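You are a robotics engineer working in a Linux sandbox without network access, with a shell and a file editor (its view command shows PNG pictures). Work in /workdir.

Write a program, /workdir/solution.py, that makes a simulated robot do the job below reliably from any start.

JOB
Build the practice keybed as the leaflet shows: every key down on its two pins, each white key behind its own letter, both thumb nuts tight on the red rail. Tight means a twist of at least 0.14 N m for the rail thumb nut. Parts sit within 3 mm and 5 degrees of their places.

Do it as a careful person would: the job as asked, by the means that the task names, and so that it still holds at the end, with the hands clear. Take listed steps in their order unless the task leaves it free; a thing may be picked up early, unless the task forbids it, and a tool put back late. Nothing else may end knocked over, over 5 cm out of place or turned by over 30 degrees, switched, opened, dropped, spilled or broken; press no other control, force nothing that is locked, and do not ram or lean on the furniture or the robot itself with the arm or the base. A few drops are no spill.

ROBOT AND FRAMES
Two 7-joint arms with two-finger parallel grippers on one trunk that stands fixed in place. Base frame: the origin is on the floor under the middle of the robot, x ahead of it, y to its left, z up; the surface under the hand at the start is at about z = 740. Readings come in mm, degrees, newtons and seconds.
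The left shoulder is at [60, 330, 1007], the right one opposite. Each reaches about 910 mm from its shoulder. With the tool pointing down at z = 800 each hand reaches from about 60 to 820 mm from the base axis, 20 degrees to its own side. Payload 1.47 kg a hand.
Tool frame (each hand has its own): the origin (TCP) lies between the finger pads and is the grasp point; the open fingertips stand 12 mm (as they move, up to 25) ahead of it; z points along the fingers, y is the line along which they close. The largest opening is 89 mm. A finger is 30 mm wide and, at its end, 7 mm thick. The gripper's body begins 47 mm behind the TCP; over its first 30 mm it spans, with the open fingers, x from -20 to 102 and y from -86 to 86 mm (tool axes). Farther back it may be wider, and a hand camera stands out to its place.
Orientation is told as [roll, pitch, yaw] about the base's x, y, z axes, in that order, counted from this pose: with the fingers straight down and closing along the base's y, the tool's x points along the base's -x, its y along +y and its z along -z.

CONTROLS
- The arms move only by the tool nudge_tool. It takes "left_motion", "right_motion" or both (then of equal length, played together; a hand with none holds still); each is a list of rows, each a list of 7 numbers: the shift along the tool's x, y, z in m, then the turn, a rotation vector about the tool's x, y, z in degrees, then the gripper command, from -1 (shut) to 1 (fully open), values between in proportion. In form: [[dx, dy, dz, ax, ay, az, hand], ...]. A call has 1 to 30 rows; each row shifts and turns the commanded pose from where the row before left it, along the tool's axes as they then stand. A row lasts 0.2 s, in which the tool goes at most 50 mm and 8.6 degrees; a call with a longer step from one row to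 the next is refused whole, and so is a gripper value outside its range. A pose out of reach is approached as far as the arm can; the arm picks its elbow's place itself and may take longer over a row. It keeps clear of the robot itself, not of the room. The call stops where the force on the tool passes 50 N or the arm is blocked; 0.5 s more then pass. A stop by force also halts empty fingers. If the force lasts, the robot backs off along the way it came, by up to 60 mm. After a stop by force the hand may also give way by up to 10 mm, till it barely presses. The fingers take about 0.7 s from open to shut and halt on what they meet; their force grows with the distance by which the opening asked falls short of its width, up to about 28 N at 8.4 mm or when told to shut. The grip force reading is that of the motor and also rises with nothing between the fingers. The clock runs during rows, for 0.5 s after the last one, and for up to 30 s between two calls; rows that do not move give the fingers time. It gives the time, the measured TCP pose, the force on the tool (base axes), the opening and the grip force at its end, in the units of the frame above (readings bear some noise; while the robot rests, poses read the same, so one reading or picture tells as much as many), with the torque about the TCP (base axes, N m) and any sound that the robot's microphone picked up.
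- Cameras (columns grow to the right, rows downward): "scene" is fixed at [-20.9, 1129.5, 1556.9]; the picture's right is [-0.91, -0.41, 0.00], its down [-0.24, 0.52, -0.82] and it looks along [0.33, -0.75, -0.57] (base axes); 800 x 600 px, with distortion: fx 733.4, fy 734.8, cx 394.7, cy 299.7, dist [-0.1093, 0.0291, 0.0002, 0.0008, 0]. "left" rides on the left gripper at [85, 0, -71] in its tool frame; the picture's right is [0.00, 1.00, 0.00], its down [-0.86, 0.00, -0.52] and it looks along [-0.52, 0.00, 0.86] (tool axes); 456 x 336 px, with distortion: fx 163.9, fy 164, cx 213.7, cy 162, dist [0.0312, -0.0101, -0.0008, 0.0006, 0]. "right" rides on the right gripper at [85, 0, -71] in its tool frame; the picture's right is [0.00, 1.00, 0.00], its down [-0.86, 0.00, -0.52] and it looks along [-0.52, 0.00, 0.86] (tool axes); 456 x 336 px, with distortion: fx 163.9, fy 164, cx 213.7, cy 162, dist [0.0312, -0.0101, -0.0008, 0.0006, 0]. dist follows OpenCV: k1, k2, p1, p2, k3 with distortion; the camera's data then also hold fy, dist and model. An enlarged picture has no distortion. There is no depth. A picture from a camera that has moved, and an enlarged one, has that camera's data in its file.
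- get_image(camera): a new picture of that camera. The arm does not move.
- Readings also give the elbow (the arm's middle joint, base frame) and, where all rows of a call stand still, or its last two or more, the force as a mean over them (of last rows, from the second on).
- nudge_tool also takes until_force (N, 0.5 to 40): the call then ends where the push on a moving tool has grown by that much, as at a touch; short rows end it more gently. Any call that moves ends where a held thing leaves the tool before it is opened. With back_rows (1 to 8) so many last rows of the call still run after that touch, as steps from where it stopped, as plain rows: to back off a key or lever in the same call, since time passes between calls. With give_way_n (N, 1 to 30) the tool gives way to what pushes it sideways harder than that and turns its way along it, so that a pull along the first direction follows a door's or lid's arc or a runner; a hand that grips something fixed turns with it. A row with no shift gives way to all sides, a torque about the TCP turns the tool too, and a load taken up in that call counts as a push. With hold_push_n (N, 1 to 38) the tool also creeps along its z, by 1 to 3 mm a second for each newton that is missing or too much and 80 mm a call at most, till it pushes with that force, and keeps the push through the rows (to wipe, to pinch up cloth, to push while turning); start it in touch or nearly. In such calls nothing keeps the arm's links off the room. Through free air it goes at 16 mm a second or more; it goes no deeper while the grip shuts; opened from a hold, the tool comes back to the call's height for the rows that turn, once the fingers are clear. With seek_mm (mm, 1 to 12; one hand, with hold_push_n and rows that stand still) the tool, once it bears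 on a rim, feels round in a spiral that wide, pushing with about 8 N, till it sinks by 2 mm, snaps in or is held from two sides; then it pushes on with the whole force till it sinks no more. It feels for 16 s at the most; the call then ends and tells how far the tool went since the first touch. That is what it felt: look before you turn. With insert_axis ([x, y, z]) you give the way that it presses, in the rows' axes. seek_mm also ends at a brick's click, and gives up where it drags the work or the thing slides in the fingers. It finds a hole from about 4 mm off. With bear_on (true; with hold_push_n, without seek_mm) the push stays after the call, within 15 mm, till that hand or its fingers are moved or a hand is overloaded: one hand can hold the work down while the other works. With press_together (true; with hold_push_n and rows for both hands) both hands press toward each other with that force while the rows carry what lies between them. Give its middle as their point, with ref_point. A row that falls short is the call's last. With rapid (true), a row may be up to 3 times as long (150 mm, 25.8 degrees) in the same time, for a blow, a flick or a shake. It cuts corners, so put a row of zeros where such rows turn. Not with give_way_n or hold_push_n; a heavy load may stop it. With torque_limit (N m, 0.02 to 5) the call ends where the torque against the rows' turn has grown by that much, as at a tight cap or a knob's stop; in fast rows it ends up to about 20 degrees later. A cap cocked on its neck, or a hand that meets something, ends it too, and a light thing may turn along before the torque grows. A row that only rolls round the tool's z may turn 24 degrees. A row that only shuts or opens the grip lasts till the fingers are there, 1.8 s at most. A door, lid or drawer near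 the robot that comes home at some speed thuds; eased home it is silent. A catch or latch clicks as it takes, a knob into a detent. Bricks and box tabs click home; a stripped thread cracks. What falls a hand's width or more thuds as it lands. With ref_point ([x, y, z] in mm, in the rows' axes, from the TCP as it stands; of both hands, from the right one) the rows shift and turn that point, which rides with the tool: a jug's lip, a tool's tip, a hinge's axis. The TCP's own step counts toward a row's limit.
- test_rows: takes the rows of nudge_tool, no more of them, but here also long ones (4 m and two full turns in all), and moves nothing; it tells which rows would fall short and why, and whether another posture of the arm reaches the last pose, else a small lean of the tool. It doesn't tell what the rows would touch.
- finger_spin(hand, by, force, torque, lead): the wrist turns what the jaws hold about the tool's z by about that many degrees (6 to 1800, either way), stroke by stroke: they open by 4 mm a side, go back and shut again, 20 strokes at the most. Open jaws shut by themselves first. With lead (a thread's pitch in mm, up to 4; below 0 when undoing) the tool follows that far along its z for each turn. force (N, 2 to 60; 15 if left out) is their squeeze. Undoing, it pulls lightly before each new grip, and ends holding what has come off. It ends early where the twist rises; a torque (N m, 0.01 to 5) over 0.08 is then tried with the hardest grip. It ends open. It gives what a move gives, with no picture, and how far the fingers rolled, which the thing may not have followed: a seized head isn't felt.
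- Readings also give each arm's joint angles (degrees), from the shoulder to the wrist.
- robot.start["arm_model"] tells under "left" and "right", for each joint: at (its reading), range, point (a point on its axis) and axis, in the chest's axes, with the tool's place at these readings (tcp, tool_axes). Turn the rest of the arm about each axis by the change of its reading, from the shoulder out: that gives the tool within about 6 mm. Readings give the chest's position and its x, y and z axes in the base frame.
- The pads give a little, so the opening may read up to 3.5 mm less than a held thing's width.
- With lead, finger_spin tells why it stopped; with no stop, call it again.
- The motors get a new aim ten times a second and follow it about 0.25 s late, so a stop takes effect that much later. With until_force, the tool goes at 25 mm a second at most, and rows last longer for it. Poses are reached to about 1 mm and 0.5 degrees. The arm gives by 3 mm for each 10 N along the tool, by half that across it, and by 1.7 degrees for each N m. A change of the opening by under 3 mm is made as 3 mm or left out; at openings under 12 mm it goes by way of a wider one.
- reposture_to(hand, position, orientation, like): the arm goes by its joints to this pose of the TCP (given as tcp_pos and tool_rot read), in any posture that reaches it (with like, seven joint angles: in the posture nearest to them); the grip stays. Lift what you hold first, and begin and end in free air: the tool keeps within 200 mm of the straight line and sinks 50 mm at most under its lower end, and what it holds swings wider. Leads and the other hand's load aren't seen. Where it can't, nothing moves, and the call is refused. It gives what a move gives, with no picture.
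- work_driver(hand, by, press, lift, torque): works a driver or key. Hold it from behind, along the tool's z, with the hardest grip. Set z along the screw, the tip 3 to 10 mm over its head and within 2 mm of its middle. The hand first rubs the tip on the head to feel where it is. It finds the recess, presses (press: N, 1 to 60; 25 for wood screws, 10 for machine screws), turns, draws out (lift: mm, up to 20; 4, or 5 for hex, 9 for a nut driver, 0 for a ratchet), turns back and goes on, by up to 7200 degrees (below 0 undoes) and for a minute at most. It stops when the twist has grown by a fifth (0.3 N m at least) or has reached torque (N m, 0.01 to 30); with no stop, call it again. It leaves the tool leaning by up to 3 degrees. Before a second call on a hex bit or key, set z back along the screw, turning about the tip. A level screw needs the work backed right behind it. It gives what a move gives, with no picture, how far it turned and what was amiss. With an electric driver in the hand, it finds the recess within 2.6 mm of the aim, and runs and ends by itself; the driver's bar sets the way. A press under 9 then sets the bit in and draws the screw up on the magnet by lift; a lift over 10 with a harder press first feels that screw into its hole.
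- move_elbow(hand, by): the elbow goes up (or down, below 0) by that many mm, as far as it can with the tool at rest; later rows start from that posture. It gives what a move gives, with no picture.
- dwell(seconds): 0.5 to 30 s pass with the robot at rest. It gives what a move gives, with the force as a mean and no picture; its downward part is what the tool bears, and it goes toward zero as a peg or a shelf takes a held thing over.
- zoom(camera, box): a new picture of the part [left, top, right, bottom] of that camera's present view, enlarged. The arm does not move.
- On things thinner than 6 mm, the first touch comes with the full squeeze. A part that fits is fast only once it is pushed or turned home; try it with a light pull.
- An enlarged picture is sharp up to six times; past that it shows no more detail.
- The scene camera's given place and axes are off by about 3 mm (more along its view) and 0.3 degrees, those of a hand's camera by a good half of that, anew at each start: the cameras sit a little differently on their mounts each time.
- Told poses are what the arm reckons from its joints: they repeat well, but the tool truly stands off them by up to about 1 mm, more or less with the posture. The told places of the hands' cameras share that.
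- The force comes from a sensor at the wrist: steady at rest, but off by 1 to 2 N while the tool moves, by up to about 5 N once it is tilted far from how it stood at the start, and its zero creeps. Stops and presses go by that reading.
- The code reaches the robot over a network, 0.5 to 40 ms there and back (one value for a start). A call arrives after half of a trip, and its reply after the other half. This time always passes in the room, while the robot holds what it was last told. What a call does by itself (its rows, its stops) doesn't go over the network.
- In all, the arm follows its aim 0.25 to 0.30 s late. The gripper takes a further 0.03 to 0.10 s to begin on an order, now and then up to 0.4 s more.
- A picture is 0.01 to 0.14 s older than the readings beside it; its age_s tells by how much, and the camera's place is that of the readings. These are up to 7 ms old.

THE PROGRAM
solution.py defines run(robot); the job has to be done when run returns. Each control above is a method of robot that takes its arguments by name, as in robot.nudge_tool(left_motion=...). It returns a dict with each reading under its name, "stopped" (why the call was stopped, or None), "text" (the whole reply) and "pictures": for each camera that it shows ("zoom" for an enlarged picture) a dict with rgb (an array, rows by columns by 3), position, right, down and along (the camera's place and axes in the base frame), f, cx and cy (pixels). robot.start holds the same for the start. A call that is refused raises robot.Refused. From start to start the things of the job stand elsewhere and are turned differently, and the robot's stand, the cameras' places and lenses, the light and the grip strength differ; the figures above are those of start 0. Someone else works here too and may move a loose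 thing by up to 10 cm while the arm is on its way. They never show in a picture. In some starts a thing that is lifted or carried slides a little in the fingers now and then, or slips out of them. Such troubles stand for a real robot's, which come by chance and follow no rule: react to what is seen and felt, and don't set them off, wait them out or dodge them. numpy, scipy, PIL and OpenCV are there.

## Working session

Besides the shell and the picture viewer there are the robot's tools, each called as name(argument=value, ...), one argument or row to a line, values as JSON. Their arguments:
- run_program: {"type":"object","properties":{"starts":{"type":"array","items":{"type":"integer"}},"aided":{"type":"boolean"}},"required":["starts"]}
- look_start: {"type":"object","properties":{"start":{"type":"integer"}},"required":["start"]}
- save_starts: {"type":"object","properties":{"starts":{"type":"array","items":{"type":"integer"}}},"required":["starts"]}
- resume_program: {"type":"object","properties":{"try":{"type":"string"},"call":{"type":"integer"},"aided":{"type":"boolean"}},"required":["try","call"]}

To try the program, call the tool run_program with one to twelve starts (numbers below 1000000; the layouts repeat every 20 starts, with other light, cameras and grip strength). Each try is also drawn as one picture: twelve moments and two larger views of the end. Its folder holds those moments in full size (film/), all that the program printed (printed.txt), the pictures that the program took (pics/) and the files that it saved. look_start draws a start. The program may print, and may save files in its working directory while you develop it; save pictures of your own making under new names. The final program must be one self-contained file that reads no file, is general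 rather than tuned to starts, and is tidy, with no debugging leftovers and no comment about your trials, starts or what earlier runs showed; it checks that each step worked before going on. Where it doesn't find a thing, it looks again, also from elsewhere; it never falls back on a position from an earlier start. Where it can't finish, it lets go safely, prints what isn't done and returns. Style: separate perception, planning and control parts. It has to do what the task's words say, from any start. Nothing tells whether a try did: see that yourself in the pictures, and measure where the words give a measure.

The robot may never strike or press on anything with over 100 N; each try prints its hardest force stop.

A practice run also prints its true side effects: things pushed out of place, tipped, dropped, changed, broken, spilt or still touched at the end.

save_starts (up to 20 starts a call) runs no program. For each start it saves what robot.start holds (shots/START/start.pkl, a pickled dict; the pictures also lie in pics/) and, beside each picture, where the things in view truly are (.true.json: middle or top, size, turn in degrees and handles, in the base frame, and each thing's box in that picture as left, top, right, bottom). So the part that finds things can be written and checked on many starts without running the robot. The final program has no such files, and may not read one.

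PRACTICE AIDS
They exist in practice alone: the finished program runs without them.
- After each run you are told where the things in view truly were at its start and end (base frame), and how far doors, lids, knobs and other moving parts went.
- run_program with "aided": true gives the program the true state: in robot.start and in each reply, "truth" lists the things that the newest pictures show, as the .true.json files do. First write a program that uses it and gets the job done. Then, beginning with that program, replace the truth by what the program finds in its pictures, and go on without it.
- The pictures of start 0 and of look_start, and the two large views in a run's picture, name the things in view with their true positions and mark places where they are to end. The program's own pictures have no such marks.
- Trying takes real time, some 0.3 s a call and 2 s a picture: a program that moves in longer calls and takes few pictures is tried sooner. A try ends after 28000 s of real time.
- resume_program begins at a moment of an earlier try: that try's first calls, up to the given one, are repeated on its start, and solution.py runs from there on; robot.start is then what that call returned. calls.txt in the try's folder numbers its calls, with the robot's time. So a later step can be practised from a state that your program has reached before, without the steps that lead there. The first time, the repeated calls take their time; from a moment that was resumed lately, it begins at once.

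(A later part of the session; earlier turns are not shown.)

View /tmp/x.png

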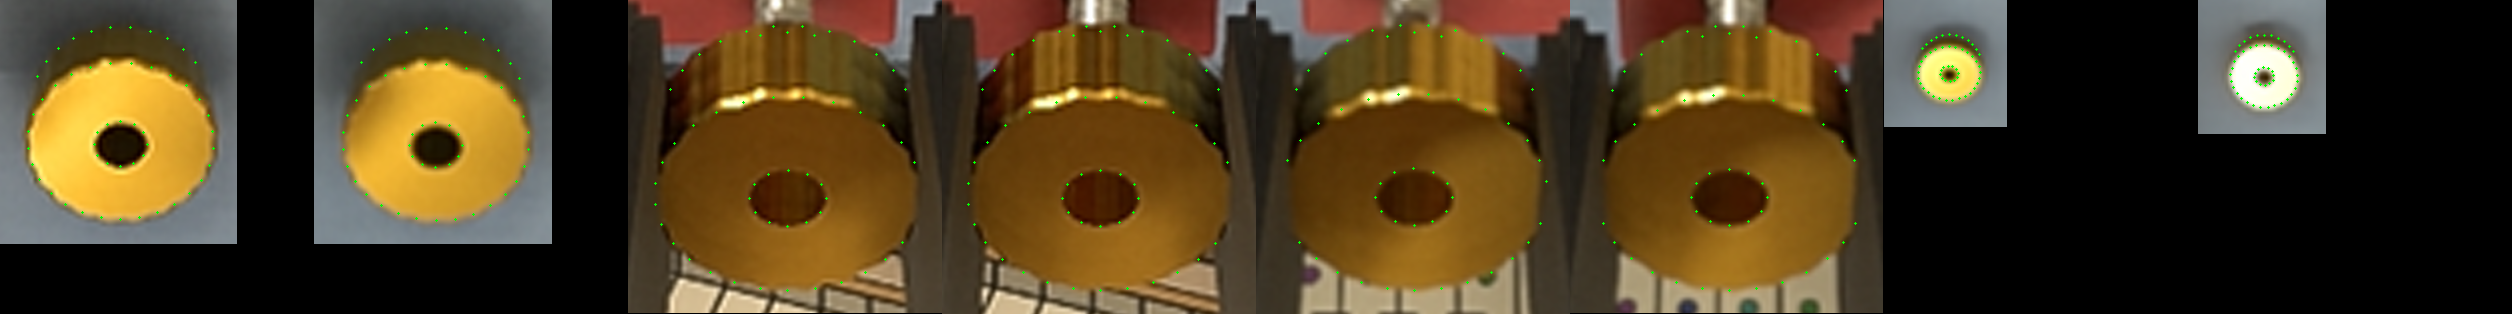

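```bash
cd /workdir && ls && wc -l src/* && cat dev/mk.sh && cat src/10_geometry* src/20_parts*
```

```text
dev
log.txt
pics
runs
shots
solution.py
src
start0
  128 src/10_geometry.py
  339 src/20_parts.py
  613 src/30_perception.py
  293 src/40_planning.py
  121 src/50_control.py
  390 src/60_job.py
 1884 total
#!/bin/bash
# mk.sh [DONE [STOP [extra]]] : development build;  mk.sh final : the plain program
cd /workdir
if [ "$1" = final ]; then cat src/[1-6]*.py > solution.py; else
( cat src/[1-6]*.py; echo "DONE, STOP = ${1:-0}, ${2:-99}"; cat dev/debug.py; [ -n "$3" ] && cat "$3" ) > solution.py; fi
python3 -c "import sys; sys.dont_write_bytecode=True; import solution"
"""Builds the practice keybed: white keys, sharps, cheek blocks, red rail and thumb nuts.

Lengths are in mm and angles in degrees. Poses are 4x4 matrices. A part's own axes have x along
its length (toward the rear of the keybed), z up and the origin in the middle of its underside.
A hand's axes have the origin at the TCP, z back along the fingers and the camera on the -x side.
"""
from dataclasses import dataclass
from itertools import pairwise, product

import cv2
import numpy as np
from scipy.ndimage import maximum_filter1d, minimum_filter1d
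from scipy.spatial import Delaunay
from scipy.spatial.transform import Rotation


# ======================================================================================
# Geometry
# ======================================================================================

def pose(x=0.0, y=0.0, z=0.0, yaw=0.0, pitch=0.0, roll=0.0):
    matrix = np.eye(4)
    matrix[:3, :3] = Rotation.from_euler("xyz", [roll, pitch, yaw], degrees=True).as_matrix()
    matrix[:3, 3] = x, y, z
    return matrix


def inverse(matrix):
    return np.linalg.inv(matrix)


def carry(matrix, points):
    return np.asarray(points, float) @ matrix[:3, :3].T + matrix[:3, 3]


def shifted(matrix, x=0.0, y=0.0, z=0.0):
    """The same pose, moved along the base's axes."""
    return pose(x, y, z) @ matrix


def at_height(matrix, z):
    return shifted(matrix, z=z - matrix[2, 3])


def heading(matrix):
    return np.degrees(np.arctan2(matrix[1, 0], matrix[0, 0]))


def tilt(matrix):
    return np.degrees(np.arccos(np.clip(matrix[2, 2], -1, 1)))


def levelled(matrix):
    return pose(*matrix[:3, 3], yaw=heading(matrix))


def twist_pose(twist):
    """The pose for a shift and a rotation vector."""
    matrix = np.eye(4)
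    matrix[:3, :3] = Rotation.from_rotvec(twist[3:], degrees=True).as_matrix()
    matrix[:3, 3] = twist[:3]
    return matrix


def twist_between(first, second):
    """The shift and rotation vector, in the first pose's axes, that lead to the second."""
    step = inverse(first) @ second
    return np.r_[step[:3, 3], Rotation.from_matrix(step[:3, :3]).as_rotvec(degrees=True)]


def distance(first, second):
    return np.linalg.norm(first[:3, 3] - second[:3, 3])


def angle(first, second):
    return np.linalg.norm(twist_between(first, second)[3:])


def unit(vectors):
    return vectors / np.maximum(np.linalg.norm(vectors, axis=-1, keepdims=True), 1e-9)


class Solid:
    """A union of boxes, each with a pose and half its size."""

    def __init__(self, poses=(), halves=()):
        self.poses = np.reshape(poses, (-1, 4, 4))
        self.halves = np.reshape(halves, (-1, 3))

    @classmethod
    def box(cls, x, y, z):
        bounds = np.array([x, y, z], float)
        return cls([pose(*bounds.mean(axis=1))], [np.ptp(bounds, axis=1) / 2])

    def __add__(self, other):
        return Solid(np.r_[self.poses, other.poses], np.r_[self.halves, other.halves])

    def placed(self, matrix):
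        return Solid(matrix @ self.poses, self.halves)

    def _local(self, points):
        return (points[None] - self.poses[:, None, :3, 3]) @ self.poses[:, :3, :3]

    def points(self, step=np.inf):
        """The boxes' corners, and points that fill them this far apart."""
        grids = [list(product(*(np.linspace(-h, h, int(2 * h / step) + 2) for h in half)))
                 for half in self.halves]
        return np.vstack([carry(matrix, grid) for matrix, grid in zip(self.poses, grids)])

    def gaps(self, points):
        """The distance of each point from the solid; below zero if it is inside."""
        beyond = np.abs(self._local(points)) - self.halves[:, None]
        gaps = np.linalg.norm(np.maximum(beyond, 0), axis=2) + np.minimum(beyond.max(axis=2), 0)
        return gaps.min(axis=0, initial=np.inf)

    def gap(self, points):
        return self.gaps(points).min(initial=np.inf)

    def hides(self, eye, points):
        """Which of the points cannot be seen from the eye."""
        start = self._local(eye[None])
        ray = self._local(points) - start + 1e-9
        half = self.halves[:, None] - 0.2
        near, far = (-half - start) / ray, (half - start) / ray
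        enter, leave = np.minimum(near, far).max(axis=2), np.maximum(near, far).min(axis=2)
        return ((enter < leave) & (enter < 1) & (leave > 0)).any(axis=0)


# ======================================================================================
# The things: their shapes, and their seats as the leaflet shows them
# ======================================================================================

# Paints: a stretch of chroma (log red/green, log green/blue), its width, and log lightness.
PAINTS = {
    "ivory": ((0.02, 0.04), (0.08, 0.21), 0.075, (4.55, 9.0)),
    "wood": ((0.12, 0.32), (0.25, 0.60), 0.07, (3.5, 9.0)),
    "black": ((0.04, 0.12), (0.19, 0.24), 0.075, (0.0, 4.85)),
    "brown": ((0.24, 0.24), (0.43, 0.52), 0.07, (0.0, 4.95)),
    "brass": ((0.10, 0.60), (0.50, 1.60), 0.17, (3.6, 9.0)),
    "red": ((0.62, 0.16), (1.35, 0.31), 0.16, (0.0, 9.0)),
    "orange": ((0.42, 0.58), (0.67, 1.25), 0.14, (3.8, 9.0)),
    "yellow": ((0.13, 0.75), (0.22, 1.80), 0.13, (3.9, 9.0)),
    "green": ((-0.22, 0.45), (-0.75, 0.90), 0.15, (0.0, 9.0)),
    "teal": ((-0.38, 0.14), (-1.00, 0.16), 0.15, (0.0, 9.0)),
    "blue": ((-0.07, -0.24), (-0.35, -0.75), 0.14, (0.0, 9.0)),
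    "purple": ((0.32, -0.22), (0.68, -0.60), 0.15, (0.0, 9.0)),
    "rubber": ((0.00, 0.00), (0.01, 0.01), 0.40, (0.0, 3.9)),
}
PAINT_NAMES = [*PAINTS, "hole"]
MAT_CHROMA = np.array([-0.05, 0.0])


class Shape:
    """Marks along the borders of a thing's faces, and the solid that it fills.

    A mark holds its point, the border's direction, the face's normal and the way across the face.
    """

    def __init__(self, marks=(), paints=(), solid=None):
        self.marks = np.reshape(marks, (-1, 4, 3))
        self.paints = np.array(paints, int)
        self.solid = solid or Solid()

    def __add__(self, other):
        return Shape(np.r_[self.marks, other.marks], np.r_[self.paints, other.paints],
                     self.solid + other.solid)

    def without(self, x, z=None):
        """The shape without the marks of the borders that run across it at this place."""
        point = self.marks[:, 0]
        kept = ~np.isclose(point[:, 0], x)
        if z is not None:
            kept |= ~np.isclose(point[:, 2], z)
        return Shape(self.marks[kept], self.paints[kept], self.solid)

    def placed(self, matrix):
        marks = self.marks @ matrix[:3, :3].T
        marks[:, 0] += matrix[:3, 3]
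        return Shape(marks, self.paints, self.solid.placed(matrix))


def face(corners, paint):
    """A flat face; its corners run anticlockwise as seen from outside."""
    starts = np.array(corners, float)
    sides = np.roll(starts, -1, axis=0) - starts
    normal = unit(np.cross(starts, sides).sum(axis=0))
    marks = []
    for start, side in zip(starts, sides):
        length = np.linalg.norm(side)
        if length < 1.5:
            continue
        along = side / length
        inward = np.cross(normal, along)
        count = int(2.4 * np.sqrt(length))
        for point in start + np.outer(np.linspace(0, 1, count + 2)[1:-1], side):
            share = (point - starts) @ along / (sides @ along + 1e-9)
            across = (starts + share[:, None] * sides - point) @ inward
            depth = across[(share >= 0) & (share <= 1) & (across > 0.1)].min()
            marks.append([point, along, normal, inward * depth])
    return Shape(marks, [PAINT_NAMES.index(paint)] * len(marks))


def spokes(radius):
    turns = np.linspace(0, 2 * np.pi, max(12, int(radius * 2.5)), endpoint=False)
    return np.c_[np.cos(turns), np.sin(turns), 0 * turns]


def disc(centre, radius, paint, band=None, facing=1):
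    """A round face that looks up or down; its paint reaches in from the rim by the band."""
    outward = spokes(radius)
    normal = np.tile([0.0, 0.0, facing], (len(outward), 1))
    marks = [centre + radius * outward, np.cross(normal, outward), normal,
             -outward * (band or 2 * radius)]
    return Shape(np.stack(marks, axis=1), [PAINT_NAMES.index(paint)] * len(outward))


def hoop(radius, border, other, paint):
    """One border of a round wall that reaches from that height to the other."""
    outward = spokes(radius)
    across = np.tile([0.0, 0.0, other - border], (len(outward), 1))
    marks = [radius * outward + (0, 0, border), np.cross(unit(across), outward), outward, across]
    return Shape(np.stack(marks, axis=1), [PAINT_NAMES.index(paint)] * len(outward))


def cylinder(radius, z):
    plank = Solid.box(np.array([-0.92, 0.92]) * radius, np.array([-0.38, 0.38]) * radius, z)
    return Shape(solid=sum((plank.placed(pose(yaw=45 * i)) for i in range(4)), Solid()))


def rectangle(x, y):
    return [(x[0], y[0]), (x[1], y[0]), (x[1], y[1]), (x[0], y[1])]


def lid(outline, z, paint):
    return face([(*corner, z) for corner in outline], paint)


def walls(outline, z, paint):
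    ends = zip(outline, outline[1:] + outline[:1])
    return sum((face([(*a, z[0]), (*b, z[0]), (*b, z[1]), (*a, z[1])], paint)
                for a, b in ends if np.hypot(a[0] - b[0], a[1] - b[1]) > 1.5), Shape())


def filled(x, y, z):
    return Shape(solid=Solid.box(x, y, z))


def cuboid(x, y, z, paint):
    outline = rectangle(x, y)
    return (lid(outline, z[1], paint) + walls(outline, z, paint) + lid(outline[::-1], z[0], paint)
            + filled(x, y, z))


def pin_slot(x, y):
    outline = rectangle((x - 3.3, x + 3.3), (y - 2.15, y + 2.15))
    return lid(outline, KEY_HEIGHT, "hole") + lid(outline[::-1], 0, "hole")


def bores(spacing, radius, height):
    return sum((disc((x, 0, z), radius, "hole", facing=1 if z else -1)
                for x in (-spacing, spacing) for z in (0, height)), Shape())


KEY_PITCH, KEY_GAP, KEY_HEIGHT = 23.5, 1.2, 18.0
BOARD_TOP, FELT_TOP, KEY_SEAT = 17.0, 23.0, 24.0
FRONT_PIN_TOP, REAR_PIN_TOP, STUD_TOP = 33.5, 48.0, 73.0
STUD_X, STUD_Y = 68.5, 108.5
FELT_X = -39.5, 2.6, STUD_X
BLOCK_HEIGHT, RAIL_HEIGHT, NUT_HEIGHT = 34.0, 12.0, 14.0
THREAD_PITCH, THREAD_LENGTH = 1.0, 6.0
NOTES = [("low C", "red"), ("D", "orange"), ("E", "yellow"), ("F", "green"),
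         ("G", "teal"), ("A", "blue"), ("B", "purple"), ("high C", "red")]
# The thirteen tails: five share the width of C to E, seven that of F to B, and high C has its own.
TAIL_BORDERS = KEY_PITCH * np.r_[np.linspace(4, 1, 6), np.linspace(1, -3, 8)[1:], -4]
WHITE_TAILS, SHARP_TAILS = (0, 2, 4, 5, 7, 9, 11, 12), (1, 3, 6, 8, 10)


def note_y(index):
    return (3.5 - index) * KEY_PITCH


def tail_span(index):
    return TAIL_BORDERS[index + 1] + KEY_GAP / 2, TAIL_BORDERS[index] - KEY_GAP / 2


def white_key_shape(tail, colour):
    head, (right, left), z = (KEY_PITCH - KEY_GAP) / 2, tail, (0, KEY_HEIGHT)

    def outline(end):
        right_notch = [(-24, -head), (-24, right)] if right > 1 - head else []
        left_notch = [(-24, left), (-24, head)] if left < head - 1 else []
        return [(-70, -head), *right_notch, (end, right), (end, left), *left_notch, (-70, head)]

    veneer = (lid(outline(42), z[1], "ivory")
              + walls(outline(42), (z[1] - 2.2, z[1]), "ivory").without(-70).without(42)
              + walls(rectangle((-70, -68), (-head, head)), z, "ivory").without(-68))
    return (veneer + lid(rectangle((42, 70), tail), z[1], "wood")
            + walls(outline(70), z, "wood").without(-70)
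            + lid(outline(70)[::-1], 0, "wood") + pin_slot(58, np.mean(tail))
            + disc((-56, 0, z[1]), 8.5, colour, band=4) + disc((-39, 0, z[1]), 3.45, colour)
            + filled((-70, -24), (-head, head), z) + filled((-25, 70), tail, z))


def sharp_shape():
    width, z, top = (-6.1, 6.1), (0, KEY_HEIGHT), 28.7
    base = rectangle((-46, 46), width)
    foot = [(*corner, z[1]) for corner in rectangle((-45, 18), (-5.9, 5.9))]
    crown = [(*corner, top) for corner in rectangle((-41.3, 17.8), (-5.7, 5.7))]
    cap = sum((face([foot[i - 1], foot[i], crown[i], crown[i - 1]], "black") for i in range(4)),
              face(crown, "black"))
    return (cap.without(-41.3) + walls(base, z, "wood").without(-46, z[1])
            + lid(rectangle((18, 46), width), z[1], "wood")
            + lid(base[::-1], 0, "wood") + pin_slot(34.1, 0)
            + filled((-46, 46), width, z) + filled((-41.3, 17.8), (-5.7, 5.7), (17, top)))


def nut_shape():
    """A knurled wheel on a short boss."""
    wheel, boss, under, top = 11.7, 7.5, 4.5, NUT_HEIGHT
    return (disc((0, 0, top), wheel, "brass", band=8) + disc((0, 0, top), 3.35, "hole")
            + disc((0, 0, under), wheel, "brass", band=4, facing=-1)
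            + disc((0, 0, 0), boss, "brass", band=4, facing=-1) + disc((0, 0, 0), 3.35, "hole", facing=-1)
            + hoop(wheel, top, under, "brass") + hoop(wheel, under, top, "brass")
            + hoop(boss, 0, under, "brass") + cylinder(wheel, (under, top)) + cylinder(boss, (0, under)))


def frame_shape():
    board = rectangle((-83.3, 83.3), (-123.4, 123.4))
    shape = lid(board, BOARD_TOP, "wood") + filled((-84, 84), (-124, 124), (0, BOARD_TOP))
    shape += lid(rectangle((-82, -62), (-94, 94)), BOARD_TOP + 0.4, "ivory")
    for index, (_, colour) in enumerate(NOTES):
        shape += disc((-72, note_y(index), BOARD_TOP + 0.4), 8.55, colour, band=4)
    for x, half in zip(FELT_X, (9.8, 9.7, 10.2)):
        span = (x - half, x + half), (-93.8, 93.8)
        shape += lid(rectangle(*span), FELT_TOP, "red") + filled(*span, (0, FELT_TOP))
    for y in (-STUD_Y, STUD_Y):
        shape += filled((STUD_X - 3, STUD_X + 3), (y - 3, y + 3), (0, STUD_TOP))
    return shape


def pins_solid():
    tails = [np.mean(tail_span(slot)) for slot in range(len(TAIL_BORDERS) - 1)]
    pins = ([(FELT_X[0], note_y(index), FRONT_PIN_TOP) for index in range(len(NOTES))]
            + [(FELT_X[1], tails[slot], FRONT_PIN_TOP) for slot in SHARP_TAILS]
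            + [(FELT_X[2], y, REAR_PIN_TOP) for y in tails])
    return sum((Solid.box((x - 1.6, x + 1.6), (y - 1.6, y + 1.6), (FELT_TOP, top))
                for x, y, top in pins), Solid())


def leaflet_shape():
    sheet = face([(0, 210, 0), (0, -210, 0), (0, -210, 297), (0, 210, 297)], "ivory")
    return (sheet + filled((0, 30), (-210, 210), (0, 297))).placed(pose(z=2, pitch=27))


@dataclass(eq=False)
class Hold:
    """A grip on a part."""
    place: np.ndarray    # the hand's pose in the part's axes
    width: float         # between the fingers


@dataclass(eq=False)
class Kind:
    """A kind of part, and where the fingers hold it to seat it."""
    name: str
    shape: Shape
    grip_x: float
    depth: float         # how far the fingertips reach down from the top
    period: float = 360  # the turn about its upright after which it looks the same
    count: int = 1
    rolls: tuple = (0, 30, 90, 180, 270, 330)    # the ways in which it may come to lie

    def __post_init__(self):
        self.points = self.shape.solid.points(step=5)
        self.length = np.ptp(self.points[:, 0])

    def resting(self, roll):
        """Its pose when it lies at this roll, on and about the origin."""
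        _, y, z = carry(pose(roll=roll), self.points).T
        return pose(0, -(y.max() + y.min()) / 2, -z.min(), roll=roll)

    def hold(self, roll=0, x=None, yaw=0, shallow=False):
        """A grip from above while it lies at this roll; a shallow one needs less room beside it."""
        x, rest = self.grip_x if x is None else x, self.resting(roll)
        points = carry(rest, self.points)
        _, y, z = points[np.abs(points[:, 0] - x) < FINGER_BREADTH / 2].T
        tips = max(z.max() - min(self.depth, 7.5 if shallow else np.inf), 2.5)
        y = y[z > tips]
        hand = pose(x, (y.max() + y.min()) / 2, tips + FINGERTIP, yaw=yaw)
        return Hold(inverse(rest) @ hand, np.ptp(y))

    def alike(self, place):
        """The poses that cannot be told from this one."""
        return [place @ pose(yaw=yaw) for yaw in range(0, 360, max(self.period, 45))]


@dataclass(eq=False)
class Step:
    """One part of the build, with its seat in the frame's axes."""
    name: str
    kind: Kind
    seat: np.ndarray
    lead: float          # how far above the seat the part meets its first pin or stud
    floor: float         # the height on the frame down to which there is room for the fingertips


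SHARP = Kind("sharp", sharp_shape(), -4, 14.0, count=5)
BLOCK = Kind("cheek block", cuboid((-69.7, 69.7), (-12.8, 12.8), (0, BLOCK_HEIGHT), "brown")
             + bores(58, 3.9, BLOCK_HEIGHT), 0, 12.0, period=180, count=2, rolls=(0, 30, 90))
RAIL = Kind("rail", cuboid((-120.8, 120.8), (-10.0, 10.0), (0, RAIL_HEIGHT), "red")
            + bores(STUD_Y, 3.6, RAIL_HEIGHT), -15, 9.5, period=180, rolls=(0, 30, 90))
NUT = Kind("thumb nut", nut_shape(), 0, 10.5, period=15, count=2, rolls=(0, 47, 90, 180))
FRAME, PINS, LEAFLET = frame_shape(), pins_solid(), leaflet_shape()


def build_steps():
    steps, key_lead, key_top = [], REAR_PIN_TOP - KEY_SEAT, KEY_SEAT + KEY_HEIGHT
    for index, ((note, colour), slot) in enumerate(zip(NOTES, WHITE_TAILS)):
        shape = white_key_shape(np.array(tail_span(slot)) - note_y(index), colour)
        # A key whose tail abuts the one before is held by its top: a finger lands on that one.
        depth, floor = (7.0, key_top - 1) if slot - 1 in WHITE_TAILS else (13.0, FRONT_PIN_TOP + 1.8)
        steps.append(Step(f"{note} key", Kind(f"{note} key", shape, -4, depth),
                          pose(10.5, note_y(index), KEY_SEAT), key_lead, floor))
    steps += [Step(f"{note} sharp", SHARP, pose(34.5, np.mean(tail_span(slot)), KEY_SEAT),
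                   key_lead, key_top + 1) for note, slot in zip("CDFGA", SHARP_TAILS)]
    sides = (("left", STUD_Y), ("right", -STUD_Y))
    rail_z, nut_z = BOARD_TOP + BLOCK_HEIGHT, BOARD_TOP + BLOCK_HEIGHT + RAIL_HEIGHT
    steps += [Step(f"{side} cheek block", BLOCK, pose(10.5, y, BOARD_TOP),
                   STUD_TOP - BOARD_TOP, key_top + 2) for side, y in sides]
    steps.append(Step("rail", RAIL, pose(STUD_X, 0, rail_z, yaw=90), STUD_TOP - rail_z, rail_z + 2.2))
    steps += [Step(f"{side} thumb nut", NUT, pose(STUD_X, y, nut_z), STUD_TOP - nut_z,
                   nut_z + THREAD_LENGTH + 2) for side, y in sides]
    return steps


STEPS = build_steps()
KINDS = list(dict.fromkeys(step.kind for step in STEPS))
FINGERTIP, FINGER_BREADTH, FULL_OPENING = 25.0, 31.0, 88.8


def open_fingers_shape():
    """The pads and the near flanks of the fully open fingers, in the hand's axes."""
    x, y = FINGER_BREADTH / 2, FULL_OPENING / 2
    left = (face([(-x, y, -11), (x, y, -11), (x, y, 23), (-x, y, 23)], "rubber")
            + face([(-x, y + 6.6, -9.5), (-x, y, -9.5), (-x, y, 1), (-x, y + 6.6, 1)], "rubber"))
    mirrored = left.marks * (1, -1, 1) * np.array([[1], [-1], [1], [1]])
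    return left + Shape(mirrored, left.paints)


def gripper_solid(opening):
    """The fingers, their links, the gripper's body and the wrist, in the hand's axes."""
    inner = opening / 2
    finger = (Solid.box((-16, 16), (inner, inner + 7), (-FINGERTIP, 16))
              + Solid.box((-16, 16), (inner + 7, inner + 13.5), (-16, 16))
              + Solid.box((-18, 18), (inner + 2, inner + 22), (14, 32))
              + Solid.box((-18, 18), (inner + 4, 52 + 0.75 * inner), (32, 50)))
    return (finger + finger.placed(pose(yaw=180))
            + Solid.box((-27, 27), (-52, 52), (47, 150))
            + Solid.box((27, 56), (-25, 25), (82, 120))
            + Solid.box((-50, 50), (-50, 50), (150, 280)))


def hand_solid(opening):
    """The gripper with its camera."""
    return Solid.box((-112, -27), (-25, 25), (73, 110)) + gripper_solid(opening)
```

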